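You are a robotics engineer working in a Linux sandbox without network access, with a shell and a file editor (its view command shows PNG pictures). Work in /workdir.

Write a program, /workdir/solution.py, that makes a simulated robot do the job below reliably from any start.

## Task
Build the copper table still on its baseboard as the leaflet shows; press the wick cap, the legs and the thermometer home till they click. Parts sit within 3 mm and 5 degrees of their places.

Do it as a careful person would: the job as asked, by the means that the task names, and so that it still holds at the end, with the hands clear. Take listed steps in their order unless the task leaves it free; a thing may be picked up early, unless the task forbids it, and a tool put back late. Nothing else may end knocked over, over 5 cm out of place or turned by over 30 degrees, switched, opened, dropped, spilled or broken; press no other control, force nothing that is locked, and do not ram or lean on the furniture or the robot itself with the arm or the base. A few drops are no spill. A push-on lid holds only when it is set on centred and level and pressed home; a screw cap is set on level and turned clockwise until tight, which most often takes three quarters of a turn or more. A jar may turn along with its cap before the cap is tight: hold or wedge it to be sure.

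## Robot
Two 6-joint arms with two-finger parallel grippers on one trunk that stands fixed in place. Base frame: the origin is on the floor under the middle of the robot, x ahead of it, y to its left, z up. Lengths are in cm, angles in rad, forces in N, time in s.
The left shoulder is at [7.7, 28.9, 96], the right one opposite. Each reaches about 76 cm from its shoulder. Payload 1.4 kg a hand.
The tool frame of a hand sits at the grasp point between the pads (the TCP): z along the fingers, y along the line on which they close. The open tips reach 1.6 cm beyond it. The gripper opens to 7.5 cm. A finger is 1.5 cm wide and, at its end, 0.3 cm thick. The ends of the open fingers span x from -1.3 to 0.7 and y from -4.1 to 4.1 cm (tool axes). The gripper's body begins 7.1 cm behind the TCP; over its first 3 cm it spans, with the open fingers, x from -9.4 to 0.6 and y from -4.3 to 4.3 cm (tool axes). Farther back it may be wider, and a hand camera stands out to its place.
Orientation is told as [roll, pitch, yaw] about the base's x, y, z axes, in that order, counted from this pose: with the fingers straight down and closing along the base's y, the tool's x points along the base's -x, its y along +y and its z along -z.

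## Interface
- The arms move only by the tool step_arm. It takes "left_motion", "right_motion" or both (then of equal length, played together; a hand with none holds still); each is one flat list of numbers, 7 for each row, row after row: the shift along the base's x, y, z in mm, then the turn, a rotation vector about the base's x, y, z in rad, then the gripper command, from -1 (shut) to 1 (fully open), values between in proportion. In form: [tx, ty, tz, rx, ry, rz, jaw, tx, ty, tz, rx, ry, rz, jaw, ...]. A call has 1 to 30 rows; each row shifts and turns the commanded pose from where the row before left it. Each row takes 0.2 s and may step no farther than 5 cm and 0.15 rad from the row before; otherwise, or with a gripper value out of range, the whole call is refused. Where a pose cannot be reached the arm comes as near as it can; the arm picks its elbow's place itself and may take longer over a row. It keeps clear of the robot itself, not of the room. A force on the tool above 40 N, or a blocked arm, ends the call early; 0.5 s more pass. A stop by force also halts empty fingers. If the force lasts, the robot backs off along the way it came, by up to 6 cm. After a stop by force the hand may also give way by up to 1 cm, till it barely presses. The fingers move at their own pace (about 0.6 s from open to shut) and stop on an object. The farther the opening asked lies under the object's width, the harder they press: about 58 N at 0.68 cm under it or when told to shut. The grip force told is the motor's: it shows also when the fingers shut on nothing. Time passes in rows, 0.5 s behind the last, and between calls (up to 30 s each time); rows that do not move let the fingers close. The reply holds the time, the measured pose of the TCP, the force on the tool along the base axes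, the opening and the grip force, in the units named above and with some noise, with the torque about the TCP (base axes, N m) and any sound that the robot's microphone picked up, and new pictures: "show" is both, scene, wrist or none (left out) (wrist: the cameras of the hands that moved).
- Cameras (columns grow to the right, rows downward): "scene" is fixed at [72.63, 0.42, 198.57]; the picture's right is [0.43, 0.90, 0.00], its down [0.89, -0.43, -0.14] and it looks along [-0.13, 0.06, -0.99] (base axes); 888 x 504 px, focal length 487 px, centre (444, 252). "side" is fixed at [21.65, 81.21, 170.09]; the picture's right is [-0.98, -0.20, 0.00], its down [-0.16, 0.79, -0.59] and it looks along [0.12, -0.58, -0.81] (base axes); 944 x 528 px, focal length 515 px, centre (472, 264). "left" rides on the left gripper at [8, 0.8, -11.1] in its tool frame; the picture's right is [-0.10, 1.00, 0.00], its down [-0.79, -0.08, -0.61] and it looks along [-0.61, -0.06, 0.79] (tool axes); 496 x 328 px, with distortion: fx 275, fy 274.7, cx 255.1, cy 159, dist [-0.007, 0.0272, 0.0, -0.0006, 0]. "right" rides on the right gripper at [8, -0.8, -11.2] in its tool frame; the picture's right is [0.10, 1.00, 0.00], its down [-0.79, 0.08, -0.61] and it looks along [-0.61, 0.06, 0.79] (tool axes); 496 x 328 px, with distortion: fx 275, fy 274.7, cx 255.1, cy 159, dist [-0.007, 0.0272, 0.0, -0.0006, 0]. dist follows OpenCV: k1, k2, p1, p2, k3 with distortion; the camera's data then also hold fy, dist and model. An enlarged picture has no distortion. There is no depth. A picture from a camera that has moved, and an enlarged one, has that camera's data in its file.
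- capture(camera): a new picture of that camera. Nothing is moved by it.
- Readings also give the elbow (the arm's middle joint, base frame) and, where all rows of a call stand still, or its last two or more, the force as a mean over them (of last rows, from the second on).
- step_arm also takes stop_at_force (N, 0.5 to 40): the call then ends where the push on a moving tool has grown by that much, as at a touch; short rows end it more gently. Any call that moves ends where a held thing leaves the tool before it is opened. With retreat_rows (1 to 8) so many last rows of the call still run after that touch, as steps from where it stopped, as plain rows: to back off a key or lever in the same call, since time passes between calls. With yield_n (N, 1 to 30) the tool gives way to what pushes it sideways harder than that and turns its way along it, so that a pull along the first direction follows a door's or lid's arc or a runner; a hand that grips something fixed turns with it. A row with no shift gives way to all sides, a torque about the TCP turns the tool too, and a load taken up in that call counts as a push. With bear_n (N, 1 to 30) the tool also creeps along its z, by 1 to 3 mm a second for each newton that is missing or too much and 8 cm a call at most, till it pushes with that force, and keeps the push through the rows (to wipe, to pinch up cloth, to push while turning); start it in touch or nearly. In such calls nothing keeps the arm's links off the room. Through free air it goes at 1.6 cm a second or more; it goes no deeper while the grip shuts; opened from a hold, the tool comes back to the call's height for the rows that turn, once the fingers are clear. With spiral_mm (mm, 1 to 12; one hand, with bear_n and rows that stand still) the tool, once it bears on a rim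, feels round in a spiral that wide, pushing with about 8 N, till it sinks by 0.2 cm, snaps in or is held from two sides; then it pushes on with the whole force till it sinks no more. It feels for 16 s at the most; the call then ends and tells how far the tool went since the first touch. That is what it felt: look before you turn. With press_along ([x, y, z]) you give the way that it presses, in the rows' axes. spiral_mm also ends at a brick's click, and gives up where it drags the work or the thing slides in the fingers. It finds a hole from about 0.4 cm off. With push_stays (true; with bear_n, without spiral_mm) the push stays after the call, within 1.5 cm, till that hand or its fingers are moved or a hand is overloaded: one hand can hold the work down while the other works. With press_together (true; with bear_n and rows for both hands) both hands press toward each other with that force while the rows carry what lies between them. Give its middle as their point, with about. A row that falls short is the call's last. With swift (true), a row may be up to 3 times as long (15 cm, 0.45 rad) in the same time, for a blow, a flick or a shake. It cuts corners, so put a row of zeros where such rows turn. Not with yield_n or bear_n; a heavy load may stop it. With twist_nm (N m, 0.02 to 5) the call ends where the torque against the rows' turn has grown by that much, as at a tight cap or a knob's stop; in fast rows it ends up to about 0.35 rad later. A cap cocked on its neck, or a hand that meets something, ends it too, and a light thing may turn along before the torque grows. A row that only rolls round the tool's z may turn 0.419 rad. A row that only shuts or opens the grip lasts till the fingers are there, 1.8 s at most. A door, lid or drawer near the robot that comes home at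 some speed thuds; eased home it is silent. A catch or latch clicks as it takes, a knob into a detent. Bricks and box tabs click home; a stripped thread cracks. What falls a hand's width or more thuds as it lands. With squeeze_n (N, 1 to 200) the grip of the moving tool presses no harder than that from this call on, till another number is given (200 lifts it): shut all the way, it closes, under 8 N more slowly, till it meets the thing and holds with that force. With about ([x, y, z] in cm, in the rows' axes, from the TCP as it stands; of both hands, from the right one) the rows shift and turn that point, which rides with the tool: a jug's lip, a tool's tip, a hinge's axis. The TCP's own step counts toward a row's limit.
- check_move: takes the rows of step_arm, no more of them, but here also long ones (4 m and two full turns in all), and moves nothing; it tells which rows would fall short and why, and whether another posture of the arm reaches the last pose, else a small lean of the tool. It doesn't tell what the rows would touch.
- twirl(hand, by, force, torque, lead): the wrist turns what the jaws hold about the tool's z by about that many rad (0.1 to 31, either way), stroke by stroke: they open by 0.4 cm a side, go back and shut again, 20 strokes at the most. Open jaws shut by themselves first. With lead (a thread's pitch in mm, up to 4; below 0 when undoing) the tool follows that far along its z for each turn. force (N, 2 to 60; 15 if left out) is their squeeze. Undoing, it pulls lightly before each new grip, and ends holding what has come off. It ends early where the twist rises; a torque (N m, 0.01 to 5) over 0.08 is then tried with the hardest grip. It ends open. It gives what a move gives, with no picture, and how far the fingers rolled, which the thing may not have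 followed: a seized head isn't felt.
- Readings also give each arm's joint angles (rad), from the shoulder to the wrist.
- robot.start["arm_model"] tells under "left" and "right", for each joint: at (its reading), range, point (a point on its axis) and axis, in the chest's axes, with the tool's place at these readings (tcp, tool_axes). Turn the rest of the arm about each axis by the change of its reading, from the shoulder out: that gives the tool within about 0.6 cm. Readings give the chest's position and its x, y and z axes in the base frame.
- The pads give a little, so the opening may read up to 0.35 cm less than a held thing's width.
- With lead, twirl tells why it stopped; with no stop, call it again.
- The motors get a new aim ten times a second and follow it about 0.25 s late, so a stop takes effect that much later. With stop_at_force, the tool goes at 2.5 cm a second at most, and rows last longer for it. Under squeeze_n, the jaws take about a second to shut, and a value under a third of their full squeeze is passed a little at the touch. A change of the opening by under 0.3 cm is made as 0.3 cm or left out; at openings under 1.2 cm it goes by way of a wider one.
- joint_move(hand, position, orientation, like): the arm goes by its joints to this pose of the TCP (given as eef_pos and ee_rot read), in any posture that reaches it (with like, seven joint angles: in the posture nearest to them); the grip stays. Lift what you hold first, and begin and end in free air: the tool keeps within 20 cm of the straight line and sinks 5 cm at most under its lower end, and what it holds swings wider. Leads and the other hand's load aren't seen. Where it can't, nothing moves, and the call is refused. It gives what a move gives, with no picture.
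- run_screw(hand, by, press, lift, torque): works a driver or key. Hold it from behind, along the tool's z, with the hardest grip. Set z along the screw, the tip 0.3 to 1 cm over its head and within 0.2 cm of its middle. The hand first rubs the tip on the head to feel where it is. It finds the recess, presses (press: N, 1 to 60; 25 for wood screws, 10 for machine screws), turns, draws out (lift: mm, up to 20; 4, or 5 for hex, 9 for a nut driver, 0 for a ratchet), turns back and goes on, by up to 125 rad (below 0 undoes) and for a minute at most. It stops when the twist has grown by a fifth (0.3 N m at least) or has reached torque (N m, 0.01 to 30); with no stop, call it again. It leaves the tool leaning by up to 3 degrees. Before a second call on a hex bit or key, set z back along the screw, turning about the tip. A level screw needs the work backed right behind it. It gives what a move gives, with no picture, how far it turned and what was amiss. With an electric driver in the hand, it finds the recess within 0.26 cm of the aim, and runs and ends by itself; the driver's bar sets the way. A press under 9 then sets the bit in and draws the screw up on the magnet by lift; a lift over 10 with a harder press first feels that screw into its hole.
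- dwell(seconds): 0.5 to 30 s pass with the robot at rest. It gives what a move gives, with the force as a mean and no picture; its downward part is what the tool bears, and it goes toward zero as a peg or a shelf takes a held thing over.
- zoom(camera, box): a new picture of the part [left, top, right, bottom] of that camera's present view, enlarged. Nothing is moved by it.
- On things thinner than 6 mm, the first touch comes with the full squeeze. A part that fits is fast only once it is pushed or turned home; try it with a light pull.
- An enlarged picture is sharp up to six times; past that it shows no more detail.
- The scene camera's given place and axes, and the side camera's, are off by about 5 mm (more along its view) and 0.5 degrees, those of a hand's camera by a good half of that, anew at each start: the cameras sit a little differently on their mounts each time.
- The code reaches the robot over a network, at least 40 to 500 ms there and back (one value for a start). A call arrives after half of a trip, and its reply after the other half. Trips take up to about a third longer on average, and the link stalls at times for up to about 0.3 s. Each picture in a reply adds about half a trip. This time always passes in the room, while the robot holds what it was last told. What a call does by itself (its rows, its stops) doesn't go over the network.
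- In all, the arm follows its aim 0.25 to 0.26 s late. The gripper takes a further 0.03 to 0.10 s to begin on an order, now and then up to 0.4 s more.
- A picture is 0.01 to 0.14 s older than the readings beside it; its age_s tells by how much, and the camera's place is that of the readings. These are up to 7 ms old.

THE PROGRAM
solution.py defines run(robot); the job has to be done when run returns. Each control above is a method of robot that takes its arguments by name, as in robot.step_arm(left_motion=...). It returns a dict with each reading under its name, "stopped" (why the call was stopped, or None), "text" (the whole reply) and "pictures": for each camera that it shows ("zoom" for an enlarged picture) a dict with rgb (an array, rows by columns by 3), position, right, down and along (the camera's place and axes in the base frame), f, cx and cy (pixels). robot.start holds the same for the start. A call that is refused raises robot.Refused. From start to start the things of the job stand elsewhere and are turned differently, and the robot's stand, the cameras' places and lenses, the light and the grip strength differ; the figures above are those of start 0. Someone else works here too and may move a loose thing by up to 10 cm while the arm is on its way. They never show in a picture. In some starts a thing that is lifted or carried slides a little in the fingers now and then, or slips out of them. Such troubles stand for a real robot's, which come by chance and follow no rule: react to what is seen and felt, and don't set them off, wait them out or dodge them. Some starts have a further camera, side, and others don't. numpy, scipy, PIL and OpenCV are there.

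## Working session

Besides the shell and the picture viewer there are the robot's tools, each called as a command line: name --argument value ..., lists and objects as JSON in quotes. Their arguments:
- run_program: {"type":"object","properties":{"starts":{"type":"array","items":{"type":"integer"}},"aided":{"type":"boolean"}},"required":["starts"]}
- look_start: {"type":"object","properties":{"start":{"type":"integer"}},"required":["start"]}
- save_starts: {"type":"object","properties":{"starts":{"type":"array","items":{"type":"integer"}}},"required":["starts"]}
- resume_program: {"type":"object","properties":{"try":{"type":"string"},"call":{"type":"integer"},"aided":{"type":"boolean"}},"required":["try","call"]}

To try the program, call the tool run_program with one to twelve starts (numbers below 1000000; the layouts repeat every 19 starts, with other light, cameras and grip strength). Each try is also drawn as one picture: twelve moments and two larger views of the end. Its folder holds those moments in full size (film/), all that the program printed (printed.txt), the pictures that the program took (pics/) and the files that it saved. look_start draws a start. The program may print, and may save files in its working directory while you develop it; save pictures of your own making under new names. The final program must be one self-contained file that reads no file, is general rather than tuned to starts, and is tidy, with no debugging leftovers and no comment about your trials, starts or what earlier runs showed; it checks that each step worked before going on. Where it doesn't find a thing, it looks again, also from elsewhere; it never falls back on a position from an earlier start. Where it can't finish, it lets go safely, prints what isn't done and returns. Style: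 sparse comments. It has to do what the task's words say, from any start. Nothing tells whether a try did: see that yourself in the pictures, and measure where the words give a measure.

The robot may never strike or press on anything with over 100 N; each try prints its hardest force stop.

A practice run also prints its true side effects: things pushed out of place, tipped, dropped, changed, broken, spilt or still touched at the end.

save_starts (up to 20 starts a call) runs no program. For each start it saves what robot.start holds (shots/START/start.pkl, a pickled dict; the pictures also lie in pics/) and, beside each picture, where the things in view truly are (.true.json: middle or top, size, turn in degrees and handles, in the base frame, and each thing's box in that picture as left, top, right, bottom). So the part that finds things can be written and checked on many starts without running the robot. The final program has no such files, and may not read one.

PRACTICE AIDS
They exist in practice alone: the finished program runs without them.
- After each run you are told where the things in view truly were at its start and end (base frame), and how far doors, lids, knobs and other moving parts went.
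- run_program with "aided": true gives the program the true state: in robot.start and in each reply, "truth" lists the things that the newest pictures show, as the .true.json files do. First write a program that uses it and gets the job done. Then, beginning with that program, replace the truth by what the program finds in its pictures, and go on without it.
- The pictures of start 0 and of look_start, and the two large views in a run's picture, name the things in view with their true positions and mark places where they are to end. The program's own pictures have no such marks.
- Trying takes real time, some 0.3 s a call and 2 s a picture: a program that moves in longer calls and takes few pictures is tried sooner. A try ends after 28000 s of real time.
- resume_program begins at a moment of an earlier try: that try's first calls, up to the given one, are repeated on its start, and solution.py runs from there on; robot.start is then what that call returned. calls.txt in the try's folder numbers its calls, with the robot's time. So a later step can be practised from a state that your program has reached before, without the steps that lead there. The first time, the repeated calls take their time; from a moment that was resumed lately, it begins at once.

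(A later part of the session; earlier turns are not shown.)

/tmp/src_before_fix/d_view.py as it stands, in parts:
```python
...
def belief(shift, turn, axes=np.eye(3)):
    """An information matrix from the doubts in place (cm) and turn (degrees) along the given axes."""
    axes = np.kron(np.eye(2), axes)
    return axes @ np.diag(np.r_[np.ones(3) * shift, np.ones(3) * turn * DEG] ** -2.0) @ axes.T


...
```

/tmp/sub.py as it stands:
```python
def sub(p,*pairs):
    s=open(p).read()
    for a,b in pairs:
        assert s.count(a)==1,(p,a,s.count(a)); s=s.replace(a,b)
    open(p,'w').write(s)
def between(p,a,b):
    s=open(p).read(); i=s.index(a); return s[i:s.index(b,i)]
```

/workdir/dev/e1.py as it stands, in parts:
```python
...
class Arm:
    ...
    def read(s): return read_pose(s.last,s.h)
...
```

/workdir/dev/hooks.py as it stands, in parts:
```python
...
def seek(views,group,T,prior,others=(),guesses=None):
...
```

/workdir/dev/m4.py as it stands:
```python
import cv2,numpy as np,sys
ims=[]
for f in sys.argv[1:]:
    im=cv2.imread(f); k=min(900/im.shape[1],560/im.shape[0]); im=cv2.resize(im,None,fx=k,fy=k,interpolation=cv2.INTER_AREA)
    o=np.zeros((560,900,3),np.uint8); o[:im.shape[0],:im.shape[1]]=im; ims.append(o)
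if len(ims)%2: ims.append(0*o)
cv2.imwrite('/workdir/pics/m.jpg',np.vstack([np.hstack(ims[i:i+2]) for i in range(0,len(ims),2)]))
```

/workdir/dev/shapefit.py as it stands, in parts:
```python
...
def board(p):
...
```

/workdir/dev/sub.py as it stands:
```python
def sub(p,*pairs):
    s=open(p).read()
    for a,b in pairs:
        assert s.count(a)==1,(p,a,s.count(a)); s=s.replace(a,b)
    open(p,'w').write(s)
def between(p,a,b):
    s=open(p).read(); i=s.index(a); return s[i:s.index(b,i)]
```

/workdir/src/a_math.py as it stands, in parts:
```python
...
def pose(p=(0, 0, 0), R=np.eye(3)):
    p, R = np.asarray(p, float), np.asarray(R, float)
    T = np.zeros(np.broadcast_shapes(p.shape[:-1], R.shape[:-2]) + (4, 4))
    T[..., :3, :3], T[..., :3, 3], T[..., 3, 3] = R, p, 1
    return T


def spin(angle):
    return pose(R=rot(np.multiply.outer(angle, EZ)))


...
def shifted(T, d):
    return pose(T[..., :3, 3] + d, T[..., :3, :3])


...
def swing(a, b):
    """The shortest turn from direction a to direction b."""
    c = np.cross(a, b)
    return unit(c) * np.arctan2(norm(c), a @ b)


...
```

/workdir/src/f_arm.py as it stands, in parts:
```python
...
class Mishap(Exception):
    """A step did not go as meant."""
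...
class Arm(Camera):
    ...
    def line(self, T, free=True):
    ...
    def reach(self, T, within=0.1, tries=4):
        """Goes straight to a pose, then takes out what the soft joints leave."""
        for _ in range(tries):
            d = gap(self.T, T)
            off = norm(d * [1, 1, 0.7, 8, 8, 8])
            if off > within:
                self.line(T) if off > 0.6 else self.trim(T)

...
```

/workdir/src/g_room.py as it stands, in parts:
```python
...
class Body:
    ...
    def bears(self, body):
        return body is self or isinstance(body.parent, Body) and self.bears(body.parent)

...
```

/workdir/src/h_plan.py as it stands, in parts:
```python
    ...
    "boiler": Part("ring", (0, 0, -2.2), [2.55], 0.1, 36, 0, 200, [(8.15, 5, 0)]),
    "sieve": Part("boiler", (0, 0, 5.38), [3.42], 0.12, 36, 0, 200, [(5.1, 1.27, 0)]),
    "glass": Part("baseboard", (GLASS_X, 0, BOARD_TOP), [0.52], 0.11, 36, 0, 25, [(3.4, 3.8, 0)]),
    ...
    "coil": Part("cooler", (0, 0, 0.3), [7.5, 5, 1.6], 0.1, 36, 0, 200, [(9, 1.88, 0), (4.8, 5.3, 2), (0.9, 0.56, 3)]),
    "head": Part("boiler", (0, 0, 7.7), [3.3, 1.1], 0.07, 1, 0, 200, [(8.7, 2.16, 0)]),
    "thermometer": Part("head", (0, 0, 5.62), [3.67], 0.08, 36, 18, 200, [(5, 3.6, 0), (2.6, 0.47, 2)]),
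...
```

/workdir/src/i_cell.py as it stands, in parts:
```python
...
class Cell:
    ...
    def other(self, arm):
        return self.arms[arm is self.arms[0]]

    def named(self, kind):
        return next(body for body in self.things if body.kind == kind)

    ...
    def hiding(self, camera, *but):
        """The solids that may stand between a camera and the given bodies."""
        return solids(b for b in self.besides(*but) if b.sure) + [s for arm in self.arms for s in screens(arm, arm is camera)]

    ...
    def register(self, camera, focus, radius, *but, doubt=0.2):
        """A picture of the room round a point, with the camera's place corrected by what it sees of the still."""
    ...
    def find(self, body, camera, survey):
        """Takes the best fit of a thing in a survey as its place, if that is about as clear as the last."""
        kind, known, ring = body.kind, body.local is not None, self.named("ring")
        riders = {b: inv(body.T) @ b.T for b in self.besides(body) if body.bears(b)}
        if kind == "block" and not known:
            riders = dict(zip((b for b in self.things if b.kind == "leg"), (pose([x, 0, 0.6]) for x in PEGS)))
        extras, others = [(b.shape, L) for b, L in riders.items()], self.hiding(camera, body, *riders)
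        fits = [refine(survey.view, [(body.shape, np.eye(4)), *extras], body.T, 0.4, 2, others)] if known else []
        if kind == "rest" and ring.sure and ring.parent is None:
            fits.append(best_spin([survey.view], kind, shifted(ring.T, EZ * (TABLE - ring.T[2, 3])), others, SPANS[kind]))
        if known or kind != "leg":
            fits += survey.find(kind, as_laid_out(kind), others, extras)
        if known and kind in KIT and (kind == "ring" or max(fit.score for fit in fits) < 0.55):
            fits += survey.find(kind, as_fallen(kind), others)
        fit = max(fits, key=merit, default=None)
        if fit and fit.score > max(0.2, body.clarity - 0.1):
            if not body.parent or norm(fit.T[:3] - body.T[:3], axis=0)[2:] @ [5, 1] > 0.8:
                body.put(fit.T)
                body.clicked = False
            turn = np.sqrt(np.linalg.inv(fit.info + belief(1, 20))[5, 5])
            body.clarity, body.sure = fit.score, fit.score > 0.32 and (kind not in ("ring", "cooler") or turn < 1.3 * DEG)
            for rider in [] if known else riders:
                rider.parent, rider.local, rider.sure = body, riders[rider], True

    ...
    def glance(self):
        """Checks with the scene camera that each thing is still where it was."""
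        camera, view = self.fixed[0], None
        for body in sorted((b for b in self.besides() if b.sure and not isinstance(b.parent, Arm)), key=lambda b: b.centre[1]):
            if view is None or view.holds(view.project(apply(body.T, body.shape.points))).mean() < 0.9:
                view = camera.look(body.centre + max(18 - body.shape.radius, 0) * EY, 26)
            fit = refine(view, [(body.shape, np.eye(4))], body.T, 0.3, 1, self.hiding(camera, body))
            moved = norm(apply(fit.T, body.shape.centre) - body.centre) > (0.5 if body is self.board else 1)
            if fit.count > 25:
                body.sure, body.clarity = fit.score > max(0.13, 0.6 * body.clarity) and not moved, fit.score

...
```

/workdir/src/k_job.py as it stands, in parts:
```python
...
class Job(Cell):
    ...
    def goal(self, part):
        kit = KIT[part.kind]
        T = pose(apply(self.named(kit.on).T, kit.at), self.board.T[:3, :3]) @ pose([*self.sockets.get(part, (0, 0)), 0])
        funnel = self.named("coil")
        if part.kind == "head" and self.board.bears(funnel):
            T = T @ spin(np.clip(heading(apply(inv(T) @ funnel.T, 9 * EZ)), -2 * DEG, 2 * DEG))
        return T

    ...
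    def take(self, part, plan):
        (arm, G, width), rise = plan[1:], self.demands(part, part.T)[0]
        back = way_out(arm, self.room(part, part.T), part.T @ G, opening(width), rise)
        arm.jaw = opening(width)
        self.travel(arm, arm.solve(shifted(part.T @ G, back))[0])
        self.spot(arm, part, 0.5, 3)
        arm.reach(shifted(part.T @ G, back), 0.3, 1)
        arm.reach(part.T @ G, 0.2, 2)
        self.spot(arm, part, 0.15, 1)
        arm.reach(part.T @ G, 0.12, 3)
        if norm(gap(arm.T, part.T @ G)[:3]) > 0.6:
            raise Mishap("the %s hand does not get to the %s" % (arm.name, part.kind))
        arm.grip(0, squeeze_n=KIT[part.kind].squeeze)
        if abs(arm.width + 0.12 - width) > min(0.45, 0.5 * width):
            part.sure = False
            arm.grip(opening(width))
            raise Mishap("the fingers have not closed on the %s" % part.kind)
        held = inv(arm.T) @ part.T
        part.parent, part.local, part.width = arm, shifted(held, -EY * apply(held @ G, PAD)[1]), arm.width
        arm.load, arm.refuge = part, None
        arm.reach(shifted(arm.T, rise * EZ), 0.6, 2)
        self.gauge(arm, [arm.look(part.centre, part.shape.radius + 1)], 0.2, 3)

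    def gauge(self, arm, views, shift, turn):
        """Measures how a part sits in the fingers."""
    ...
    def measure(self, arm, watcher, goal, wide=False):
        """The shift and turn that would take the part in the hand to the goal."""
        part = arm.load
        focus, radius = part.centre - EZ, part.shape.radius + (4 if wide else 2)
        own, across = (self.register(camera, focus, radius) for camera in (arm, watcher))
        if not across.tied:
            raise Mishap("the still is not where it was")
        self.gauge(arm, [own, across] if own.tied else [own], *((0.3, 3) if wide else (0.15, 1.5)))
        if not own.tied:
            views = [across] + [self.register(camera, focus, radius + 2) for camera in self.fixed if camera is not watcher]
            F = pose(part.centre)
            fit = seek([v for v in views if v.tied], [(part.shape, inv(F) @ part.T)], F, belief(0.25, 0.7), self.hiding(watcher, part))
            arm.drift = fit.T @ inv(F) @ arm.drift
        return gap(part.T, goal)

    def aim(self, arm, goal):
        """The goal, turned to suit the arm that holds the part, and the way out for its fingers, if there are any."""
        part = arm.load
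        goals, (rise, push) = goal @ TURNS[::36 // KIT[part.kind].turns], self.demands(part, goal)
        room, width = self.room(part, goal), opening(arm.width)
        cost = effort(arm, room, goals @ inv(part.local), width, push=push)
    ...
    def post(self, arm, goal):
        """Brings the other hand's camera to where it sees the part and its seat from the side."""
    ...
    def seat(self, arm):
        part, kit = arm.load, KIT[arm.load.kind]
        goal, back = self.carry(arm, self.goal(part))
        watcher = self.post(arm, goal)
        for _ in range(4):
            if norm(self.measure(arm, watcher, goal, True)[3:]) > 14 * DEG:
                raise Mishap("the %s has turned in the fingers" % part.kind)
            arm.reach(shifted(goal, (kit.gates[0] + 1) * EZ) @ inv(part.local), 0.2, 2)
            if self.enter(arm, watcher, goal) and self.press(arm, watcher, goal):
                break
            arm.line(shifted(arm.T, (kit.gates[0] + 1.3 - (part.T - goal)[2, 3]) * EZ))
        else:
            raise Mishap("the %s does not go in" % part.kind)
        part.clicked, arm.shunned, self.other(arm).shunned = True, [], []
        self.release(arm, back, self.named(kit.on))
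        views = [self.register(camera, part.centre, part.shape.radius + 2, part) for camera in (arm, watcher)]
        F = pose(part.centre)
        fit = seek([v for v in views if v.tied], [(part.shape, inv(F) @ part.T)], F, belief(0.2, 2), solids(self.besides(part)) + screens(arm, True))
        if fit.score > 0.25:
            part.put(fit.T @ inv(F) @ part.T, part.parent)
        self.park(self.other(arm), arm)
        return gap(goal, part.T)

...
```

View /workdir/pics/m.jpg

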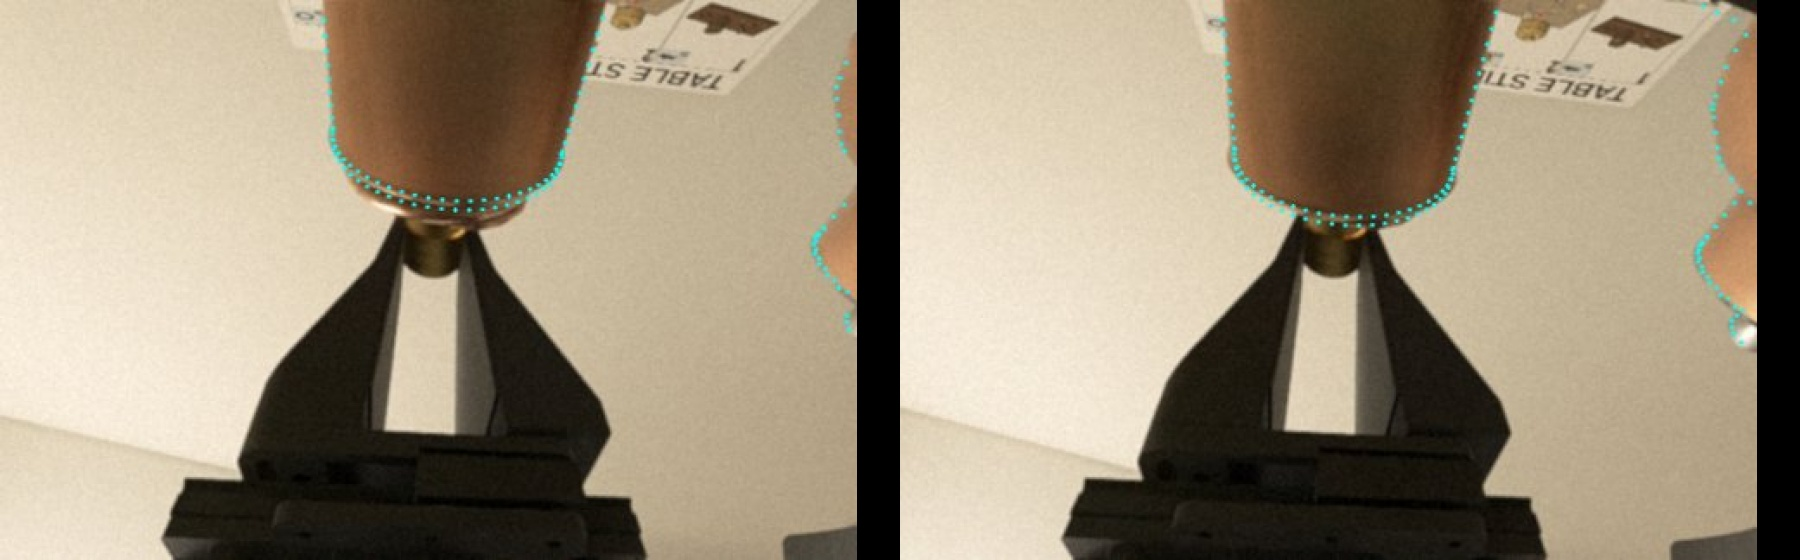

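```bash
cd /workdir && awk '/STEP head 0/{f=1} f{print} /SEATED/{if(f)exit}' runs/024_start51/log.txt | grep -v "trim\|seek" | cut -c1-130 | sed 's/  */ /g' | sed -n '15,200p' | cut -d']' -f2- | tr '\n' ';' | cut -c1-4500; tail -32 runs/024_start51/log.txt | head -1
```

```text
 measure [ 0.1 -0.8 36.2 0.5 -0.1 0.1]; measure [-0.7 0.4 33.2 0.6 0.3 0.1]; measure [-0.1 -0.4 33.9 0.1 0.2 -0. ]; lower True 1.29 F [5.2, -2.6, 0.9]; measure [-1.5 0.1 13.9 0.6 0.5 -0.1]; measure [-0.8 -0.2 14.2 0.9 0.3 0. ]; measure [ 0.1 0.2 14.3 0.8 -0.1 0.2]; lower False 1.43 F [3.3, -1.5, 4.5]; measure [ 1.2 0.2 11.7 2.7 0.3 1. ]; bear 3 dev [-0.1 0.2 -0.9 -0.3 -0.1 -0.1] F [-2.0, 0.6, 0.3] [-0.02, 0.06, 0.07] lean 37; measure [ 1. 0.3 11.4 3.2 0.5 1.2]; bear 3 dev [ 0.1 -0. 0. -0. -0. -0. ] F [-0.2, 0.7, 1.6] [0.02, 0.13, 0.04] lean 38; enter False; measure [-0.2 2.7 43.9 2.4 0.2 1.6]; measure [-1.1 1. 40.4 -0.7 0.2 0. ]; measure [-0.4 1.7 36.6 -0.2 -0. 0.3]; measure [ 0.1 -1.6 36.9 0.1 -0.7 0. ]; measure [-0.3 -1.6 35. 0. -0.6 0.2]; measure [ 0.4 -1. 34.5 0.2 -0.7 0.3]; measure [ 0.4 -0.9 34.8 0.2 -0.8 0.4]; lower True 1.38 F [4.5, -1.2, -0.8]; measure [ 2.7 0.2 18.5 0.9 -0.5 0.7]; measure [-0.6 0.8 15.4 1.2 -0.1 0.2]; measure [ 1.4 -0.8 15. 1.1 -0.4 0.2]; measure [ 0.3 -1. 13.6 0.2 -0.1 0. ]; measure [ 0.2 -0.8 13.6 -0.3 -0. -0. ]; lower False 1.36 F [-0.9, 0.3, 0.6]; measure [ 2.2 -0.8 11.7 2.6 0.9 2.7]; bear 3 dev [ 0.1 -0.9 -0.5 -0.3 -0.1 -0.2] F [-1.5, -0.5, 2.8] [-0.08, 0.11, 0.04] lean 41; measure [ 1.9 -0.4 11.4 3.9 1.4 3.6]; bear 3 dev [ 0.1 -0.6 -0.1 -0.2 -0. -0.1] F [1.2, -0.3, 3.2] [-0.01, 0.16, 0.01] lean 41; enter False; measure [ 0.6 4.4 45. 5. 2.3 4.6]; measure [-1.4 0.7 37.6 0.1 0.5 0.2]; measure [ 0. -1.3 37.8 -0.6 -0.2 -0. ]; measure [ 0.4 -0.1 36.7 -0.6 -0.6 0. ]; lower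 True 1.57 F [2.1, 0.0, -0.8]; measure [ 0.2 0.2 16.9 -0.3 -0.3 0.4]; lower False 1.69 F [1.7, -0.2, 2.2]; measure [ 1.8 -0. 11.8 1.2 -0.3 1.6]; bear 3 dev [ 0.1 -0.4 -0.1 -0.1 -0. -0.1] F [1.5, 0.4, 5.0] [0.06, 0.21, -0.02] lean 50; measure [ 1.6 0.2 11.8 1.9 -0. 1.9]; bear 3 dev [-0.1 0. -0.2 -0. 0. 0. ] F [0.4, 0.1, 4.0] [0.01, 0.17, -0.02] lean 50; enter False; measure [-0.3 1.1 44.5 1.7 0.2 2. ]; measure [-1.3 1.1 39.8 0.3 0.9 -0.8]; measure [-0.1 -1. 35.6 -0.6 0.2 -0.3]; measure [ 0.9 -0.1 36.1 -0.4 -0.1 0.2]; measure [ 0.5 0.1 36.9 -0.6 -0.1 0.3]; lower True 1.59 F [4.6, -1.1, 0.1]; measure [-0.3 -1.2 16.4 -0.9 0. 0.3]; measure [-0.2 0.4 14.3 -0.2 -0.3 0.5]; lower False 1.43 F [1.8, -0.1, 2.8]; measure [ 1.5 -0.7 11.7 0.8 -0.4 0.8]; bear 3 dev [-0.1 0.1 -0.6 0. 0. 0. ] F [1.8, 0.4, 3.7] [0.05, 0.2, -0.03] lean 53; measure [ 1.6 -0.6 11.8 1.1 -0.4 0.9]; bear 3 dev [ 0. -0. -0.2 -0. -0. -0. ] F [2.0, 0.5, 2.7] [0.02, 0.16, -0.03] lean 53; enter False; !! seat the head does not go in; MISHAP the head does not go in; recovered [(2.12, 'head'), (3.18, None)]; glance leaf 0.88 base 0.62 bloc 0.84 ring 0.72 boil 0.61 head 0.00 cool 0.58 siev 0.70 burn 0.49 cap 0.41 coil 0.49 ; STEP head 1 real 3773 cpu 945 mem 345; carried head w 2.12 lean 52; post right; measure [-4. 9.4 36.3 2.7 2.2 4.5]; measure [-0.7 -0.1 38.8 0.3 0.9 -0.6]; measure [-0.3 0.1 38.6 0.4 0.9 -0.5]; lower True 1.76 F [3.3, -0.2, -0.4]; measure [ 1.5 -1.4 15. -0.2 0.1 -0.1]; measure [ 0.1 -0. 14.1 -0.1 -0.4 0.1]; lower False 1.41 F [4.3, -0.8, 3.0]; measure [ 2.2 -1.6 12.2 -0. -1.1 0.3]; bear 3 dev [-0.8 0.3 -0.4 -0. 0. 0. ] F [1.4, 0.1, 1.1] [-0.02, 0.05, -0.03] lean 54; measure [ 2.3 -1.4 12.1 0. -1.1 0.3]; bear 3 dev [ 0.3 -0.1 0.1 -0. -0. -0. ] F [-1.1, 0.1, 2.5] [0.02, 0.06, 0.03] lean 55; enter False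; measure [ 1.2 -1. 46.8 0. -0.7 0.2]; measure [ 0. 0.7 39.4 0.2 0.1 -0.2]; measure [ 1.2 0.2 38.2 0.2 0.1 -0.2]; measure [ 0.6 0.1 34. 0.4 0.2 -0.3]; lower True 1.3 F [4.3, -0.9, -1.4]; measure [-0.1 -0.4 19.2 -0. 0.1 -0.1]; lower False 1.92 F [1.2, 0.1, 4.3]; measure [ 1. -1.7 11.7 0.5 -0.2 0.3]; bear 3 dev [-0.4 -0.2 -0.7 -0.3 -0.1 0.1] F [2.6, -0.2, 3.2] [0.07, 0.13, -0.01] lean 55; measure [ 1.1 -1.7 11.6 0.9 0. 0.6]; bear 3 dev [ 0.1 -0.1 0.1 -0. 0. 0. ] F [0.6, 0.4, 3.2] [0.17, 0.08, -0.02] lean 56; enter False; measure [ 0.8 -1.6 44.7 0.7 0.1 0.8]; measure [ 0.3 0. 40.4 0.3 0.1 -0.7]; lower True 1.94 F [-1.0, -0.2, -2.1]; measure [-0.9 0.1 16.1 0.2 0.6 -0.1]; measure [-0.3 0.3 14.2 0.2 0.1 0.1]; lower True 1.42 F [-0.5, -0.3, -1.0]; measure [-0.3 0.9 2.7 0.5 -0.2 0.1]; enter True; bear 3 dev [-0.5 0.3 -1.8 0.1 0.2 0. ] F [1.7, -0.2, 3.6] [0.06, 0.12, 0.02] lean 57; bear 0 dev [ 1. -0.5 0.2 -0.3 -0.4 0.2] F [-2.9, -0.3, -2.0] [0.05, -0.02, 0.03] lean 57; measure [ 0.2 1.1 0.2 0.8 -0.2 0.4]; pressed True; SEATED [ 2.8 1.1 -0.1 0.3 -0.9 1.2];
[1143 2198s]     seek#734 measure thermometer score 0.48 n 299 strain 1.1 [-1.3 -0.5  2.1  0.   0.2  0. ]
```

```bash
cd /workdir && ls runs/024_start51 | head -30; grep -n "SEATED" runs/024_start51/log.txt | cut -c1-90; awk '/STEP head 0/{f=1} f{print} /SEATED/{if(f)exit}' runs/024_start51/log.txt | grep -B9 -m1 "lower False" | cut -c1-120;  awk '/STEP head 0/{f=1} f{print} /SEATED/{if(f)exit}' runs/024_start51/log.txt | tail -5 | cut -c1-120; grep -h "SEATED" runs/024_*/log.txt | wc -l
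```

```text
calls.txt
film
film.png
fits
log.txt
pics
printed.txt
rec.pkl
solution.py
state1099.pkl
state12.pkl
state147.pkl
state192.pkl
state241.pkl
state288.pkl
state330.pkl
state381.pkl
state429.pkl
state47.pkl
state491.pkl
state545.pkl
state675.pkl
state96.pkl
state963.pkl
88:[92 208s] SEATED [-0.6  0.   0.5 -0.3  0.3 -0. ]
149:[143 290s] SEATED [-0.1 -0.1  0.1 -0.   0.2 -0. ]
191:[188 366s] SEATED [ 0.  -0.1 -0.  -0.1 -0.  -0. ]
243:[237 448s] SEATED [ 0.1 -0.1 -0.1 -0.1 -0.1 -0. ]
285:[284 527s] SEATED [-0.4  0.6 -0.2  0.3  0.2  0. ]
331:[326 605s] SEATED [-0.1 -0.2  0.1  0.1 -0.   0.3]
379:[377 690s] SEATED [-0.7  1.1  0.8  1.1  0.3  0.3]
424:[425 771s] SEATED [-0.8  0.7  0.1 -0.4 -0.1  0.2]
480:[487 888s] SEATED [-0.6 -0.2  0.5  0.1 -0.4  0.1]
542:[541 1012s] SEATED [-0.5  0.8 -0.5  0.1  0.6 -0.5]
685:[671 1270s] SEATED [-0.4  0.3 -0.5  0.3  0.7 -0.5]
1239:[1095 2116s] SEATED [ 2.8  1.1 -0.1  0.3 -0.9  1.2]
1305:[1172 2248s] SEATED [-0.4 -0.4  0.3 -0.   0.5  0. ]
[761 1442s]    measure [-0.8 -0.2 14.2  0.9  0.3  0. ]
[762 1454s]    trim [ 0.1  0.3  0.8  0.8 -0.1  0.1]
[763 1454s]     seek#398 register sieve score 0.00 n 0 strain 0.0 [0. 0. 0. 0. 0. 0.]
[764 1454s]     seek#399 register sieve score 0.53 n 314 strain 0.0 [-0.   0.   0.  -0.  -0.  -0.1]
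[764 1454s]     seek#400 gauge head score 0.55 n 205 strain 0.0 [-0.1  0.1 -0.2 -0.  -0.1 -0. ]
[765 1454s]     seek#401 register sieve score 0.52 n 1039 strain 0.1 [ 0.1 -0.2 -0.2  0.1  0.   0. ]
[766 1454s]     seek#402 register sieve score 0.55 n 1018 strain 0.0 [ 0.   0.1  0.1  0.  -0.  -0. ]
[766 1454s]     seek#403 measure head score 0.48 n 514 strain 0.1 [-0.  -0.2 -0.3  0.1  0.1  0.1]
[766 1454s]    measure [ 0.1  0.2 14.3  0.8 -0.1  0.2]
[769 1466s]    lower False 1.43 F [3.3, -1.5, 4.5]
[1088 2094s]   pressed True
[1092 2103s]     seek#717 register sieve score 0.00 n 0 strain 0.0 [0. 0. 0. 0. 0. 0.]
[1093 2103s]     seek#718 register sieve score 0.55 n 213 strain 0.0 [-0.1  0.2  0.  -0.  -0.  -0. ]
[1093 2103s]     seek#719 seat head score 0.49 n 175 strain 1.0 [ 1.3  0.4 -0.8 -0.5 -0.7  0.7]
[1095 2116s] SEATED [ 2.8  1.1 -0.1  0.3 -0.9  1.2]
70
```

```bash
cd /workdir && python3 dev/m4.py runs/024_start51/fits/399.jpg runs/024_start51/fits/403.jpg runs/024_start51/fits/409.jpg runs/024_start51/fits/719.jpg
```

```text
(no output)
```

View /workdir/pics/m.jpg

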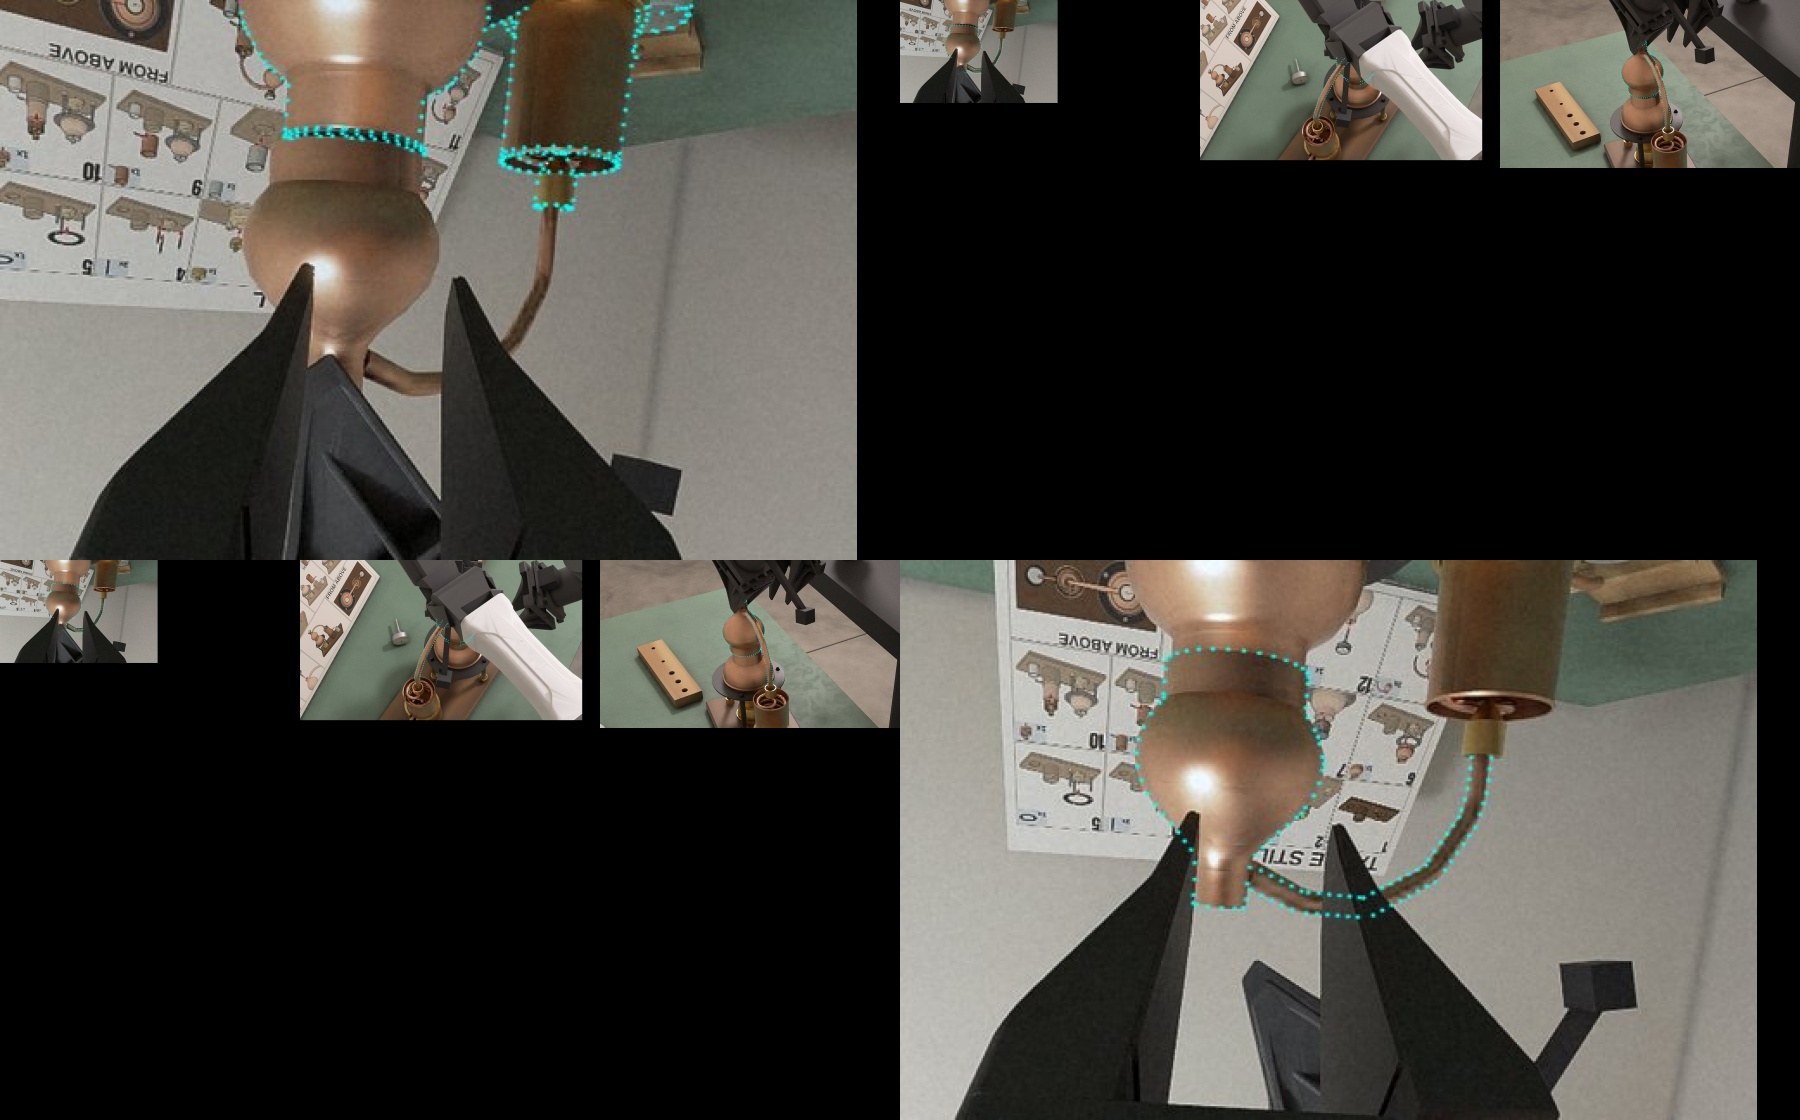

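```bash
cd /workdir && python3 dev/m4.py runs/024_start51/fits/398.jpg runs/024_start51/fits/400.jpg; for s in 38 39 41 50 51; do echo "$s head: $(awk '/STEP head 0/{f=1} f{print} /SEATED/{if(f)exit}' runs/024_start$s/log.txt | grep -c 'enter False') fails; $(awk '/STEP head 0/{f=1} f{print} /SEATED/{if(f)exit}' runs/024_start$s/log.txt | grep -m2 'register' | cut -c20-70 | tr '\n' ' ')"; done; for s in 38 39 41 44 50 51; do awk '/STEP/{k=$4} /enter False|pressed False/{printf "%s:%s ", k, $3}' runs/024_start$s/log.txt; echo; done
```

```text
38 head: 0 fails; k#373 register sieve score 0.66 n 29 strain 2.5 [-2 k#374 register sieve score 0.58 n 218 strain 2.2 [- 
39 head: 0 fails; k#321 register sieve score 0.42 n 14 strain 0.1 [-0 k#322 register sieve score 0.52 n 193 strain 0.7 [- 
41 head: 0 fails; ek#675 register sieve score 0.00 n 0 strain 0.0 [0. ek#676 register sieve score 0.46 n 228 strain 0.9 [ 
50 head: 0 fails; k#358 register sieve score 0.00 n 0 strain 0.0 [0.  k#359 register sieve score 0.53 n 294 strain 2.1 [- 
51 head: 6 fails; k#350 register sieve score 0.00 n 0 strain 0.0 [0.  k#351 register sieve score 0.56 n 322 strain 2.6 [  
sieve:pressed sieve:pressed 

leg:enter boiler:pressed coil:pressed coil:enter coil:enter coil:pressed coil:enter 
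ring:enter 
sieve:pressed 
head:enter head:enter head:enter head:enter head:enter head:enter 
```

View /workdir/pics/m.jpg

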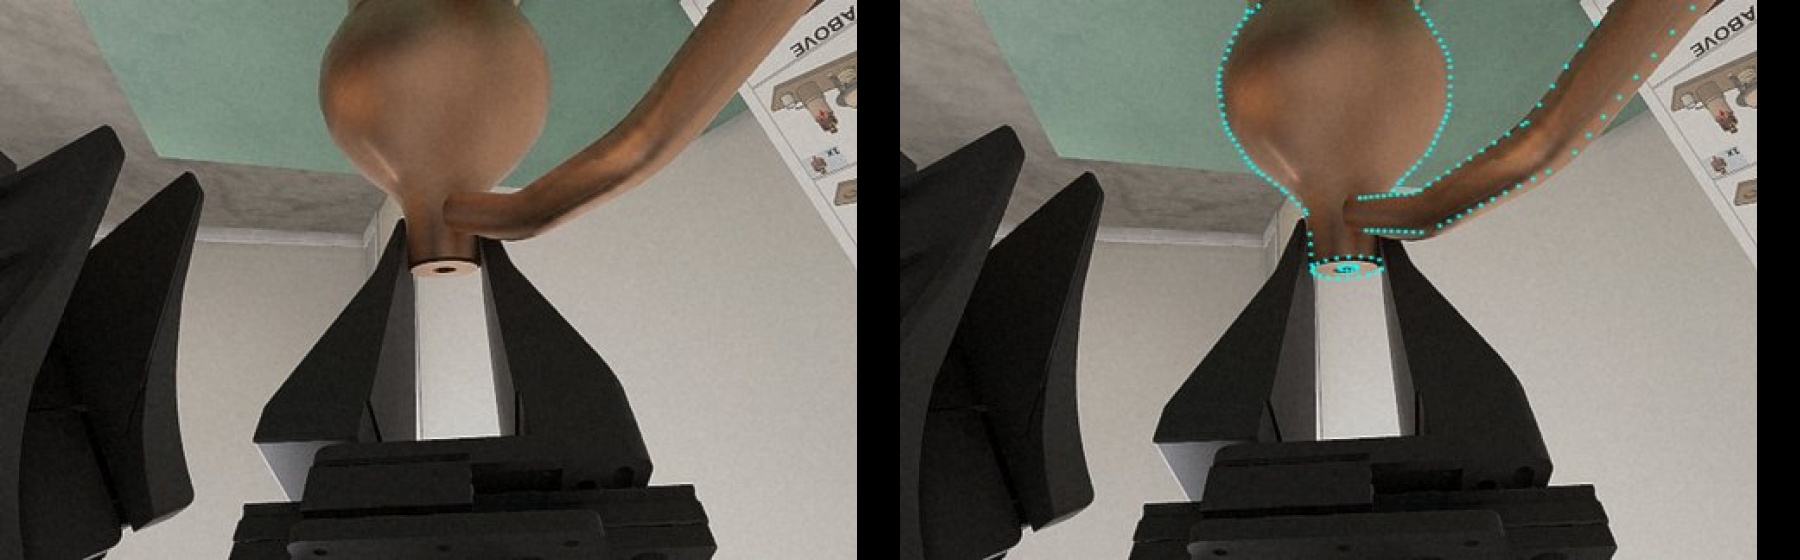

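```bash
cd /workdir && cat runs/024_start51/printed.txt | cut -c1-300 | head; for d in runs/02[1-4]_start*; do f=$d/log.txt; [ -f $f ] || continue; grep -q "STEP head" $f || continue; echo "$d sieve $(awk '/STEP sieve/{f=1} /SEATED/{if(f){print; exit}}' $f | cut -d' ' -f4- | sed 's/  */ /g') head fails $(awk '/STEP head 0/{f=1} f{print} /SEATED/{if(f)exit}' $f | grep -c 'enter False') $(awk '/STEP head/{f=1} /SEATED/{if(f){print; exit}}' $f | cut -d' ' -f4- | sed 's/  */ /g')"; done; for s in 38 50; do awk '/STEP sieve 0/{f=1} f{print} /SEATED/{if(f)exit}' runs/024_start$s/log.txt | grep -v "trim\|seek" | sed 's/  */ /g' | cut -d']' -f2- | cut -c1-70| tr '\n' ';' | cut -c1-2200; echo; done
```

```text
Trying again, as the head does not go in.
The still is built.
runs/021_start40 sieve [-0.7 0.4 -0. 0. -0.2 -0.3] head fails 0 [ 1. 0.7 0.7 0.3 -0.2 -1. ]
runs/024_start38 sieve [-0.6 0.3 0.2 0.2 -0. -0.3] head fails 0 [-0.9 -0.6 -0.5 0.1 -0.1 -0.5]
runs/024_start39 sieve [ 0.8 -0.8 0. 0. -0.3 -0.3] head fails 0 [-0.8 -0.2 -0.2 -0.3 0.9 0.4]
runs/024_start41 sieve [ 1.3 1. -0.4 0.1 -0.5 -0.6] head fails 0 [ 1.7 0.2 -0.4 0.1 0.4 -0.6]
runs/024_start50 sieve [ 1. -0.4 0. -0.7 -0.9 0.3] head fails 0 [ 1.5 -2. -0.3 -0.6 0.2 -2.2]
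runs/024_start51 sieve [-0.8 0.7 0.1 -0.4 -0.1 0.2] head fails 6 [ 2.8 1.1 -0.1 0.3 -0.9 1.2]
 STEP sieve 0 real 1661 cpu 391 mem 387; choose sieve 0.08 left lean 16 z 5.1; took sieve w 1.14 local [-0.5 -1. -0.9 0. -0.5 -0. ]; carried sieve w 1.14 lean 15; post right; measure [ 0.8 0.7 46. 0.2 1.4 -0.4]; measure [ 1.3 0.2 41.8 -0. -0.7 0.2]; measure [-0.2 -0.2 37.5 0.1 -0.4 0. ]; lower False 3.75 F [5.8, -0.8, 4.6]; measure [ 0.4 -0.9 30.5 -0.1 -2.1 -0.2]; enter True; bear 3 dev [-0.6 0.8 -7.4 0.4 0.6 0. ] F [2.4, -0.4, 1.0] [0.03, 0.04; bear 0 dev [ 0.6 -0.2 -0.8 0. 0. -0. ] F [-0.5, 0.0, 0.0] [0.0, 0.02,; measure [-0.7 0.2 6.3 0.5 -0.1 -0.1]; pressed False; measure [-1.2 0.7 47.8 0.6 -0.5 -0.1]; measure [ 1.4 -0.4 41.4 -0.2 -0.1 0.1]; measure [ 1. -0.3 38.2 0.1 0.3 0.1]; measure [-1.1 0.6 37.7 -0. 0.6 0. ]; measure [ 1.3 -0.2 37.2 -0.3 0.1 0.1]; lower False 3.72 F [3.0, 0.2, 4.7]; measure [ 2. -0.4 30.3 -0.3 -0.7 -0. ]; enter True; bear 3 dev [-1.2 0.5 13.5 -0.2 -0.9 -0. ] F [0.9, 0.1, 11.1] [-0.05, ; bear 0 dev [-0.1 -0.3 1.6 -0.1 -0. -0.1] F [-1.3, 0.7, -0.2] [0.01, 0; measure [ 2.3 -0.5 29.8 -0.8 -2.6 -0.1]; pressed False; measure [ 2.6 -0.7 45.4 -0.9 -2.2 -0. ]; measure [-0.1 -0.6 41.9 -0.1 0.5 -0.2]; lower True 4.19 F [1.6, -0.5, 1.0]; measure [-1.5 0. 2.1 0.1 1.5 -0.2]; enter True; bear 3 dev [-0.2 0.3 -1.4 0.1 0. 0. ] F [0.1, -0.2, 4.2] [0.0, -0.08,; bear 0 dev [ 0. 0. 0.3 0. -0. -0.1] F [0.2, -0.8, 0.2] [-0.02, -0.05,; measure [-1.1 0.2 0.6 0.1 0.7 -0.3]; pressed True; SEATED [-0.6 0.3 0.2 0.2 -0. -0.3];

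 STEP sieve 0 real 1701 cpu 392 mem 303; choose sieve 0.37 left lean 40 z 5.1; took sieve w 1.14 local [ 0.7 -1.2 -2.5 -0.3 -1.3 0.2]; carried sieve w 1.14 lean 40; post right; measure [ 0.5 -2. 49.5 0.8 0.5 -0. ]; measure [-3.2 1.9 40.1 0.1 -0.8 0.3]; measure [ 1.6 0.5 42.6 0.4 -0.9 0.5]; measure [ 0.5 -0.1 36.4 0.3 0. 0.2]; lower False 3.64 F [3.1, -2.6, 4.7]; measure [ 0.8 -0.8 29.9 -0.3 -0.8 0.2]; enter True; bear 3 dev [ 0.2 0.2 12.4 -0.4 -0.9 -0.2] F [-0.9, -0.3, 8.7] [0.04, ; bear 0 dev [-0.7 0.4 1.9 0.1 0.1 0. ] F [-6.2, 3.0, -2.7] [-0.03, -0.; measure [-2.4 0.7 14.7 0.6 1.3 0. ]; pressed False; measure [-8.3 2.6 26. 0.2 -0.3 -0.4]; measure [ 2.2 0. 39.7 -1. -0.3 -0.3]; measure [-2.3 2.6 40.2 -1. 0.2 -0.1]; measure [-0.7 0.7 29.6 -0. 0.1 0.1]; lower True 2.96 F [-2.2, 1.2, -1.4]; measure [0. 0.4 0.4 0.2 0.1 0.3]; enter True; bear 3 dev [-0.1 0.1 -1.7 0. 0. 0. ] F [-3.6, 2.8, 1.8] [-0.07, -0.1,; bear 0 dev [ 0.7 -0.4 1.6 -0.2 -0.3 -0. ] F [3.1, -2.4, 2.0] [-0.02, ; measure [ 1.2 -0.2 0. -0.3 -0.9 0.3]; pressed True; SEATED [ 1. -0.4 0. -0.7 -0.9 0.3];
```

```bash
cd /workdir && grep -l "left the tool" runs/*/log.txt runs/*/printed.txt 2>/dev/null; grep -B6 -A14 -m1 "left the tool" runs/024_start44/log.txt | cut -c1-190 | sed 's/  */ /g'; grep -n -i "slip\|slid" runs/024_start44/calls.txt | head -3; ls runs | wc -l; grep -h "heard" runs/02*/log.txt | sed 's/.*heard/heard/' | cut -c1-60 | sort | uniq -c | sort -rn | head
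```

```text
runs/024_start44/log.txt
runs/024_start44/printed.txt
[115 410s] seek#17 spot burner score 0.62 n 320 strain 0.4 [-0.2 -0.2 0.5 0. 0.2 0. ]
[116 412s] trim [-0.4 0.8 -2.9 -0.1 0. 0. ]
[117 414s] trim [ 2.1 -0.8 1.8 -0. 0.2 0. ]
[118 416s] trim [-0.1 0.2 -0.8 0.1 0.6 -0. ]
[121 419s] seek#18 gauge burner score 0.64 n 280 strain 0.2 [ 0.3 0.4 -0.2 -0. -0.2 0. ]
[121 419s] took burner w 5.02 local [-0.4 0.5 -0.6 -0.3 -0.8 -0. ]
[122 422s] step | stopped in row 6 (left hand): the held thing left the tool; the commanded pose is now the measured one / stopped in row 6 (left hand): the held thing left the tool; the 
[122 422s] !! carry the left arm was stopped: stopped in row 6 (left hand): the held thing left the tool; the commanded pose is now the measured one
[122 422s] !! seat the left arm was stopped: stopped in row 6 (left hand): the held thing left the tool; the commanded pose is now the measured one
[122 422s] MISHAP the left arm was stopped: stopped in row 6 (left hand): the held thing left the tool; the commanded pose is now the measured one
[123 423s] recovered [(0.0, None), (7.5, None)]
[127 428s] glance leaf 0.88 base 0.66 bloc 0.81 ring 0.67 boil 0.61 head 0.63 cool 0.60 siev 0.61 **burn 0.57 cap 0.63 coil 0.62 ther 0.54 leg 0.48 leg 0.48 leg 0.51 glas 0.35 rest 0.45
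[128 428s] seek#19 register baseboard score 0.69 n 787 strain 0.0 [-0.1 0. 0.1 0. -0. -0. ]
[138 428s] find burner scene sure 0.69 [40.99 10.34 75.79 1. ]
[138 428s] STEP burner 2 real 1149 cpu 432 mem 325
[138 428s] detour coil 3.28 [33.84 44.6 76.65]
[138 428s] detour thermometer 3.29 [ 46.5 -32.33 75.8 ]
[138 428s] choose burner 0.28 left lean 16 z 2.0
[140 444s] seek#20 spot burner score 0.69 n 269 strain 4.1 [ 2.4 -0.5 2.2 0.2 -0.4 -0. ]
[141 447s] trim [ 0.6 -0.2 -0.1 0.4 -0.5 0.3]
[143 449s] trim [ 1.9 -1.3 0.3 -0.3 -0.2 -0.2]
66
     41 heard: snap
```

```bash
cd /workdir && grep -h "find leg" runs/024_start44/log.txt | head -4 | cut -c1-120; cp -r src src_024 && python3 - <<'E'
exec(open('dev/sub.py').read())
sub('src/k_job.py',
('''        own, across = (self.register(camera, focus, radius) for camera in (arm, watcher))
        if not across.tied:
            raise Mishap("the still is not where it was")
        self.gauge(arm, [own, across] if own.tied else [own], *((0.3, 3) if wide else (0.15, 1.5)))
        if not own.tied:
            views = [across] + [self.register(camera, focus, radius + 2) for camera in self.fixed if camera is not watcher]
            F = pose(part.centre)
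            fit = seek([v for v in views if v.tied], [(part.shape, inv(F) @ part.T)], F, belief(0.25, 0.7), self.hiding(watcher, part))
            arm.drift = fit.T @ inv(F) @ arm.drift
        return gap(part.T, goal)
''','''        own, across = (self.register(camera, focus, radius) for camera in (arm, watcher))
        views, both, slide = [across], own.tied and across.tied, (0.3, 3) if wide else (0.15, 1.5)
        if not both:
            self.gauge(arm, [own], *slide)
            views += [self.register(camera, focus, radius + 2) for camera in self.fixed if camera is not watcher]
        if not any(view.tied for view in (own, *views)):
            raise Mishap("the still is not where it was")
        # The hand's own camera tells little along its line of sight.
        F = pose(part.centre)
        prior = belief([0.03, 0.03, 0.25], 0.2, rot(swing(EZ, part.centre - own.eye))) if own.tied else belief(0.25, 0.7)
        move = seek([v for v in views if v.tied], [(part.shape, inv(F) @ part.T)], F, prior, self.hiding(watcher, part)).T @ inv(F)
        arm.drift, own.T = move @ arm.drift, move @ own.T
        if both:
            self.gauge(arm, [own, across], *slide)
        return gap(part.T, goal)
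'''),
('''        funnel = self.named("coil")
        if part.kind == "head" and self.board.bears(funnel):
            T = T @ spin(''','''        funnel = self.named("coil")
        if part.kind == "head" and self.board.bears(funnel):
            T = shifted(T, (self.named("sieve").centre - T[:3, 3]) * [0.5, 0.5, 0])
            T = T @ spin('''),
('''        watcher = self.post(arm, goal)
        for _ in range(4):
''','''        for attempt in range(4):
            if attempt % 2 == 0:
                watcher = self.post(arm, goal)
'''),
('''            arm.line(shifted(arm.T, (kit.gates[0] + 1.3 - (part.T - goal)[2, 3]) * EZ))
''','''            arm.line(shifted(arm.T, (kit.gates[0] + 1.3 - (part.T - goal)[2, 3]) * EZ))
            self.other(arm).shunned.append(self.other(arm).q)
'''),
('''        part.clicked, arm.shunned, self.other(arm).shunned = True, [], []
''','''        part.clicked, arm.shunned, self.other(arm).shunned = kit.click > 0, [], []
'''),
('''        views = [self.register(camera, part.centre, part.shape.radius + 2, part) for camera in (arm, watcher)]
''','''        views = [self.register(camera, part.centre, part.shape.radius + 2, part) for camera in self.arms + self.fixed]
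'''),
("arm.reach(part.T @ G, 0.12, 3)","arm.reach(part.T @ G, 0.12, 5)"))
sub('src/f_arm.py',('''        for _ in range(tries):
            d = gap(self.T, T)
            off = norm(d * [1, 1, 0.7, 8, 8, 8])
            if off > within:
''','''        for i in range(tries):
            off = norm(gap(self.T, T) * [1, 1, 0.7, 8, 8, 8])
            if off > within * (1 + 0.4 * i):
'''))
sub('src/i_cell.py',('''        if fit and fit.score > max(0.2, body.clarity - 0.1):
''','''        if body.parent and self.board.bears(body) and fit.score < 0.45:
            body.sure = fits[0].score > 0.12 or fits[0].count < 25
        elif fit and fit.score > max(0.2, body.clarity - 0.1):
'''),
("if b.sure and not isinstance(b.parent, Arm)), key","if b.sure and not b.clicked and not isinstance(b.parent, Arm)), key"))
sub('src/h_plan.py',('[3.42], 0.12, 36','[3.1], 0.1, 36'),('[3.3, 1.1], 0.07','[3.3, 1.2], 0.07'))
E
grep -n "clicked" src/*.py | cut -c1-140
```

```text
[486 994s]   find leg scene sure 0.38 [58.81 20.09 81.09  1.  ]
[486 994s]   find leg scene UNSURE 0.32 [28.02 -7.79 74.51  0.  ]
[497 994s]   find leg side sure 0.34 [27.34 -7.67 74.49 -0.  ]
src/g_room.py:9:        self.sure, self.clarity, self.clicked, self.width = False, 0, False, 0
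src/i_cell.py:90:                body.clicked = False
src/i_cell.py:117:        for body in sorted((b for b in self.besides() if b.sure and not b.clicked and not isinstance(b.parent, Arm)), key=
src/k_job.py:23:            return part.clicked
src/k_job.py:341:        part.clicked, arm.shunned, self.other(arm).shunned = kit.click > 0, [], []
```

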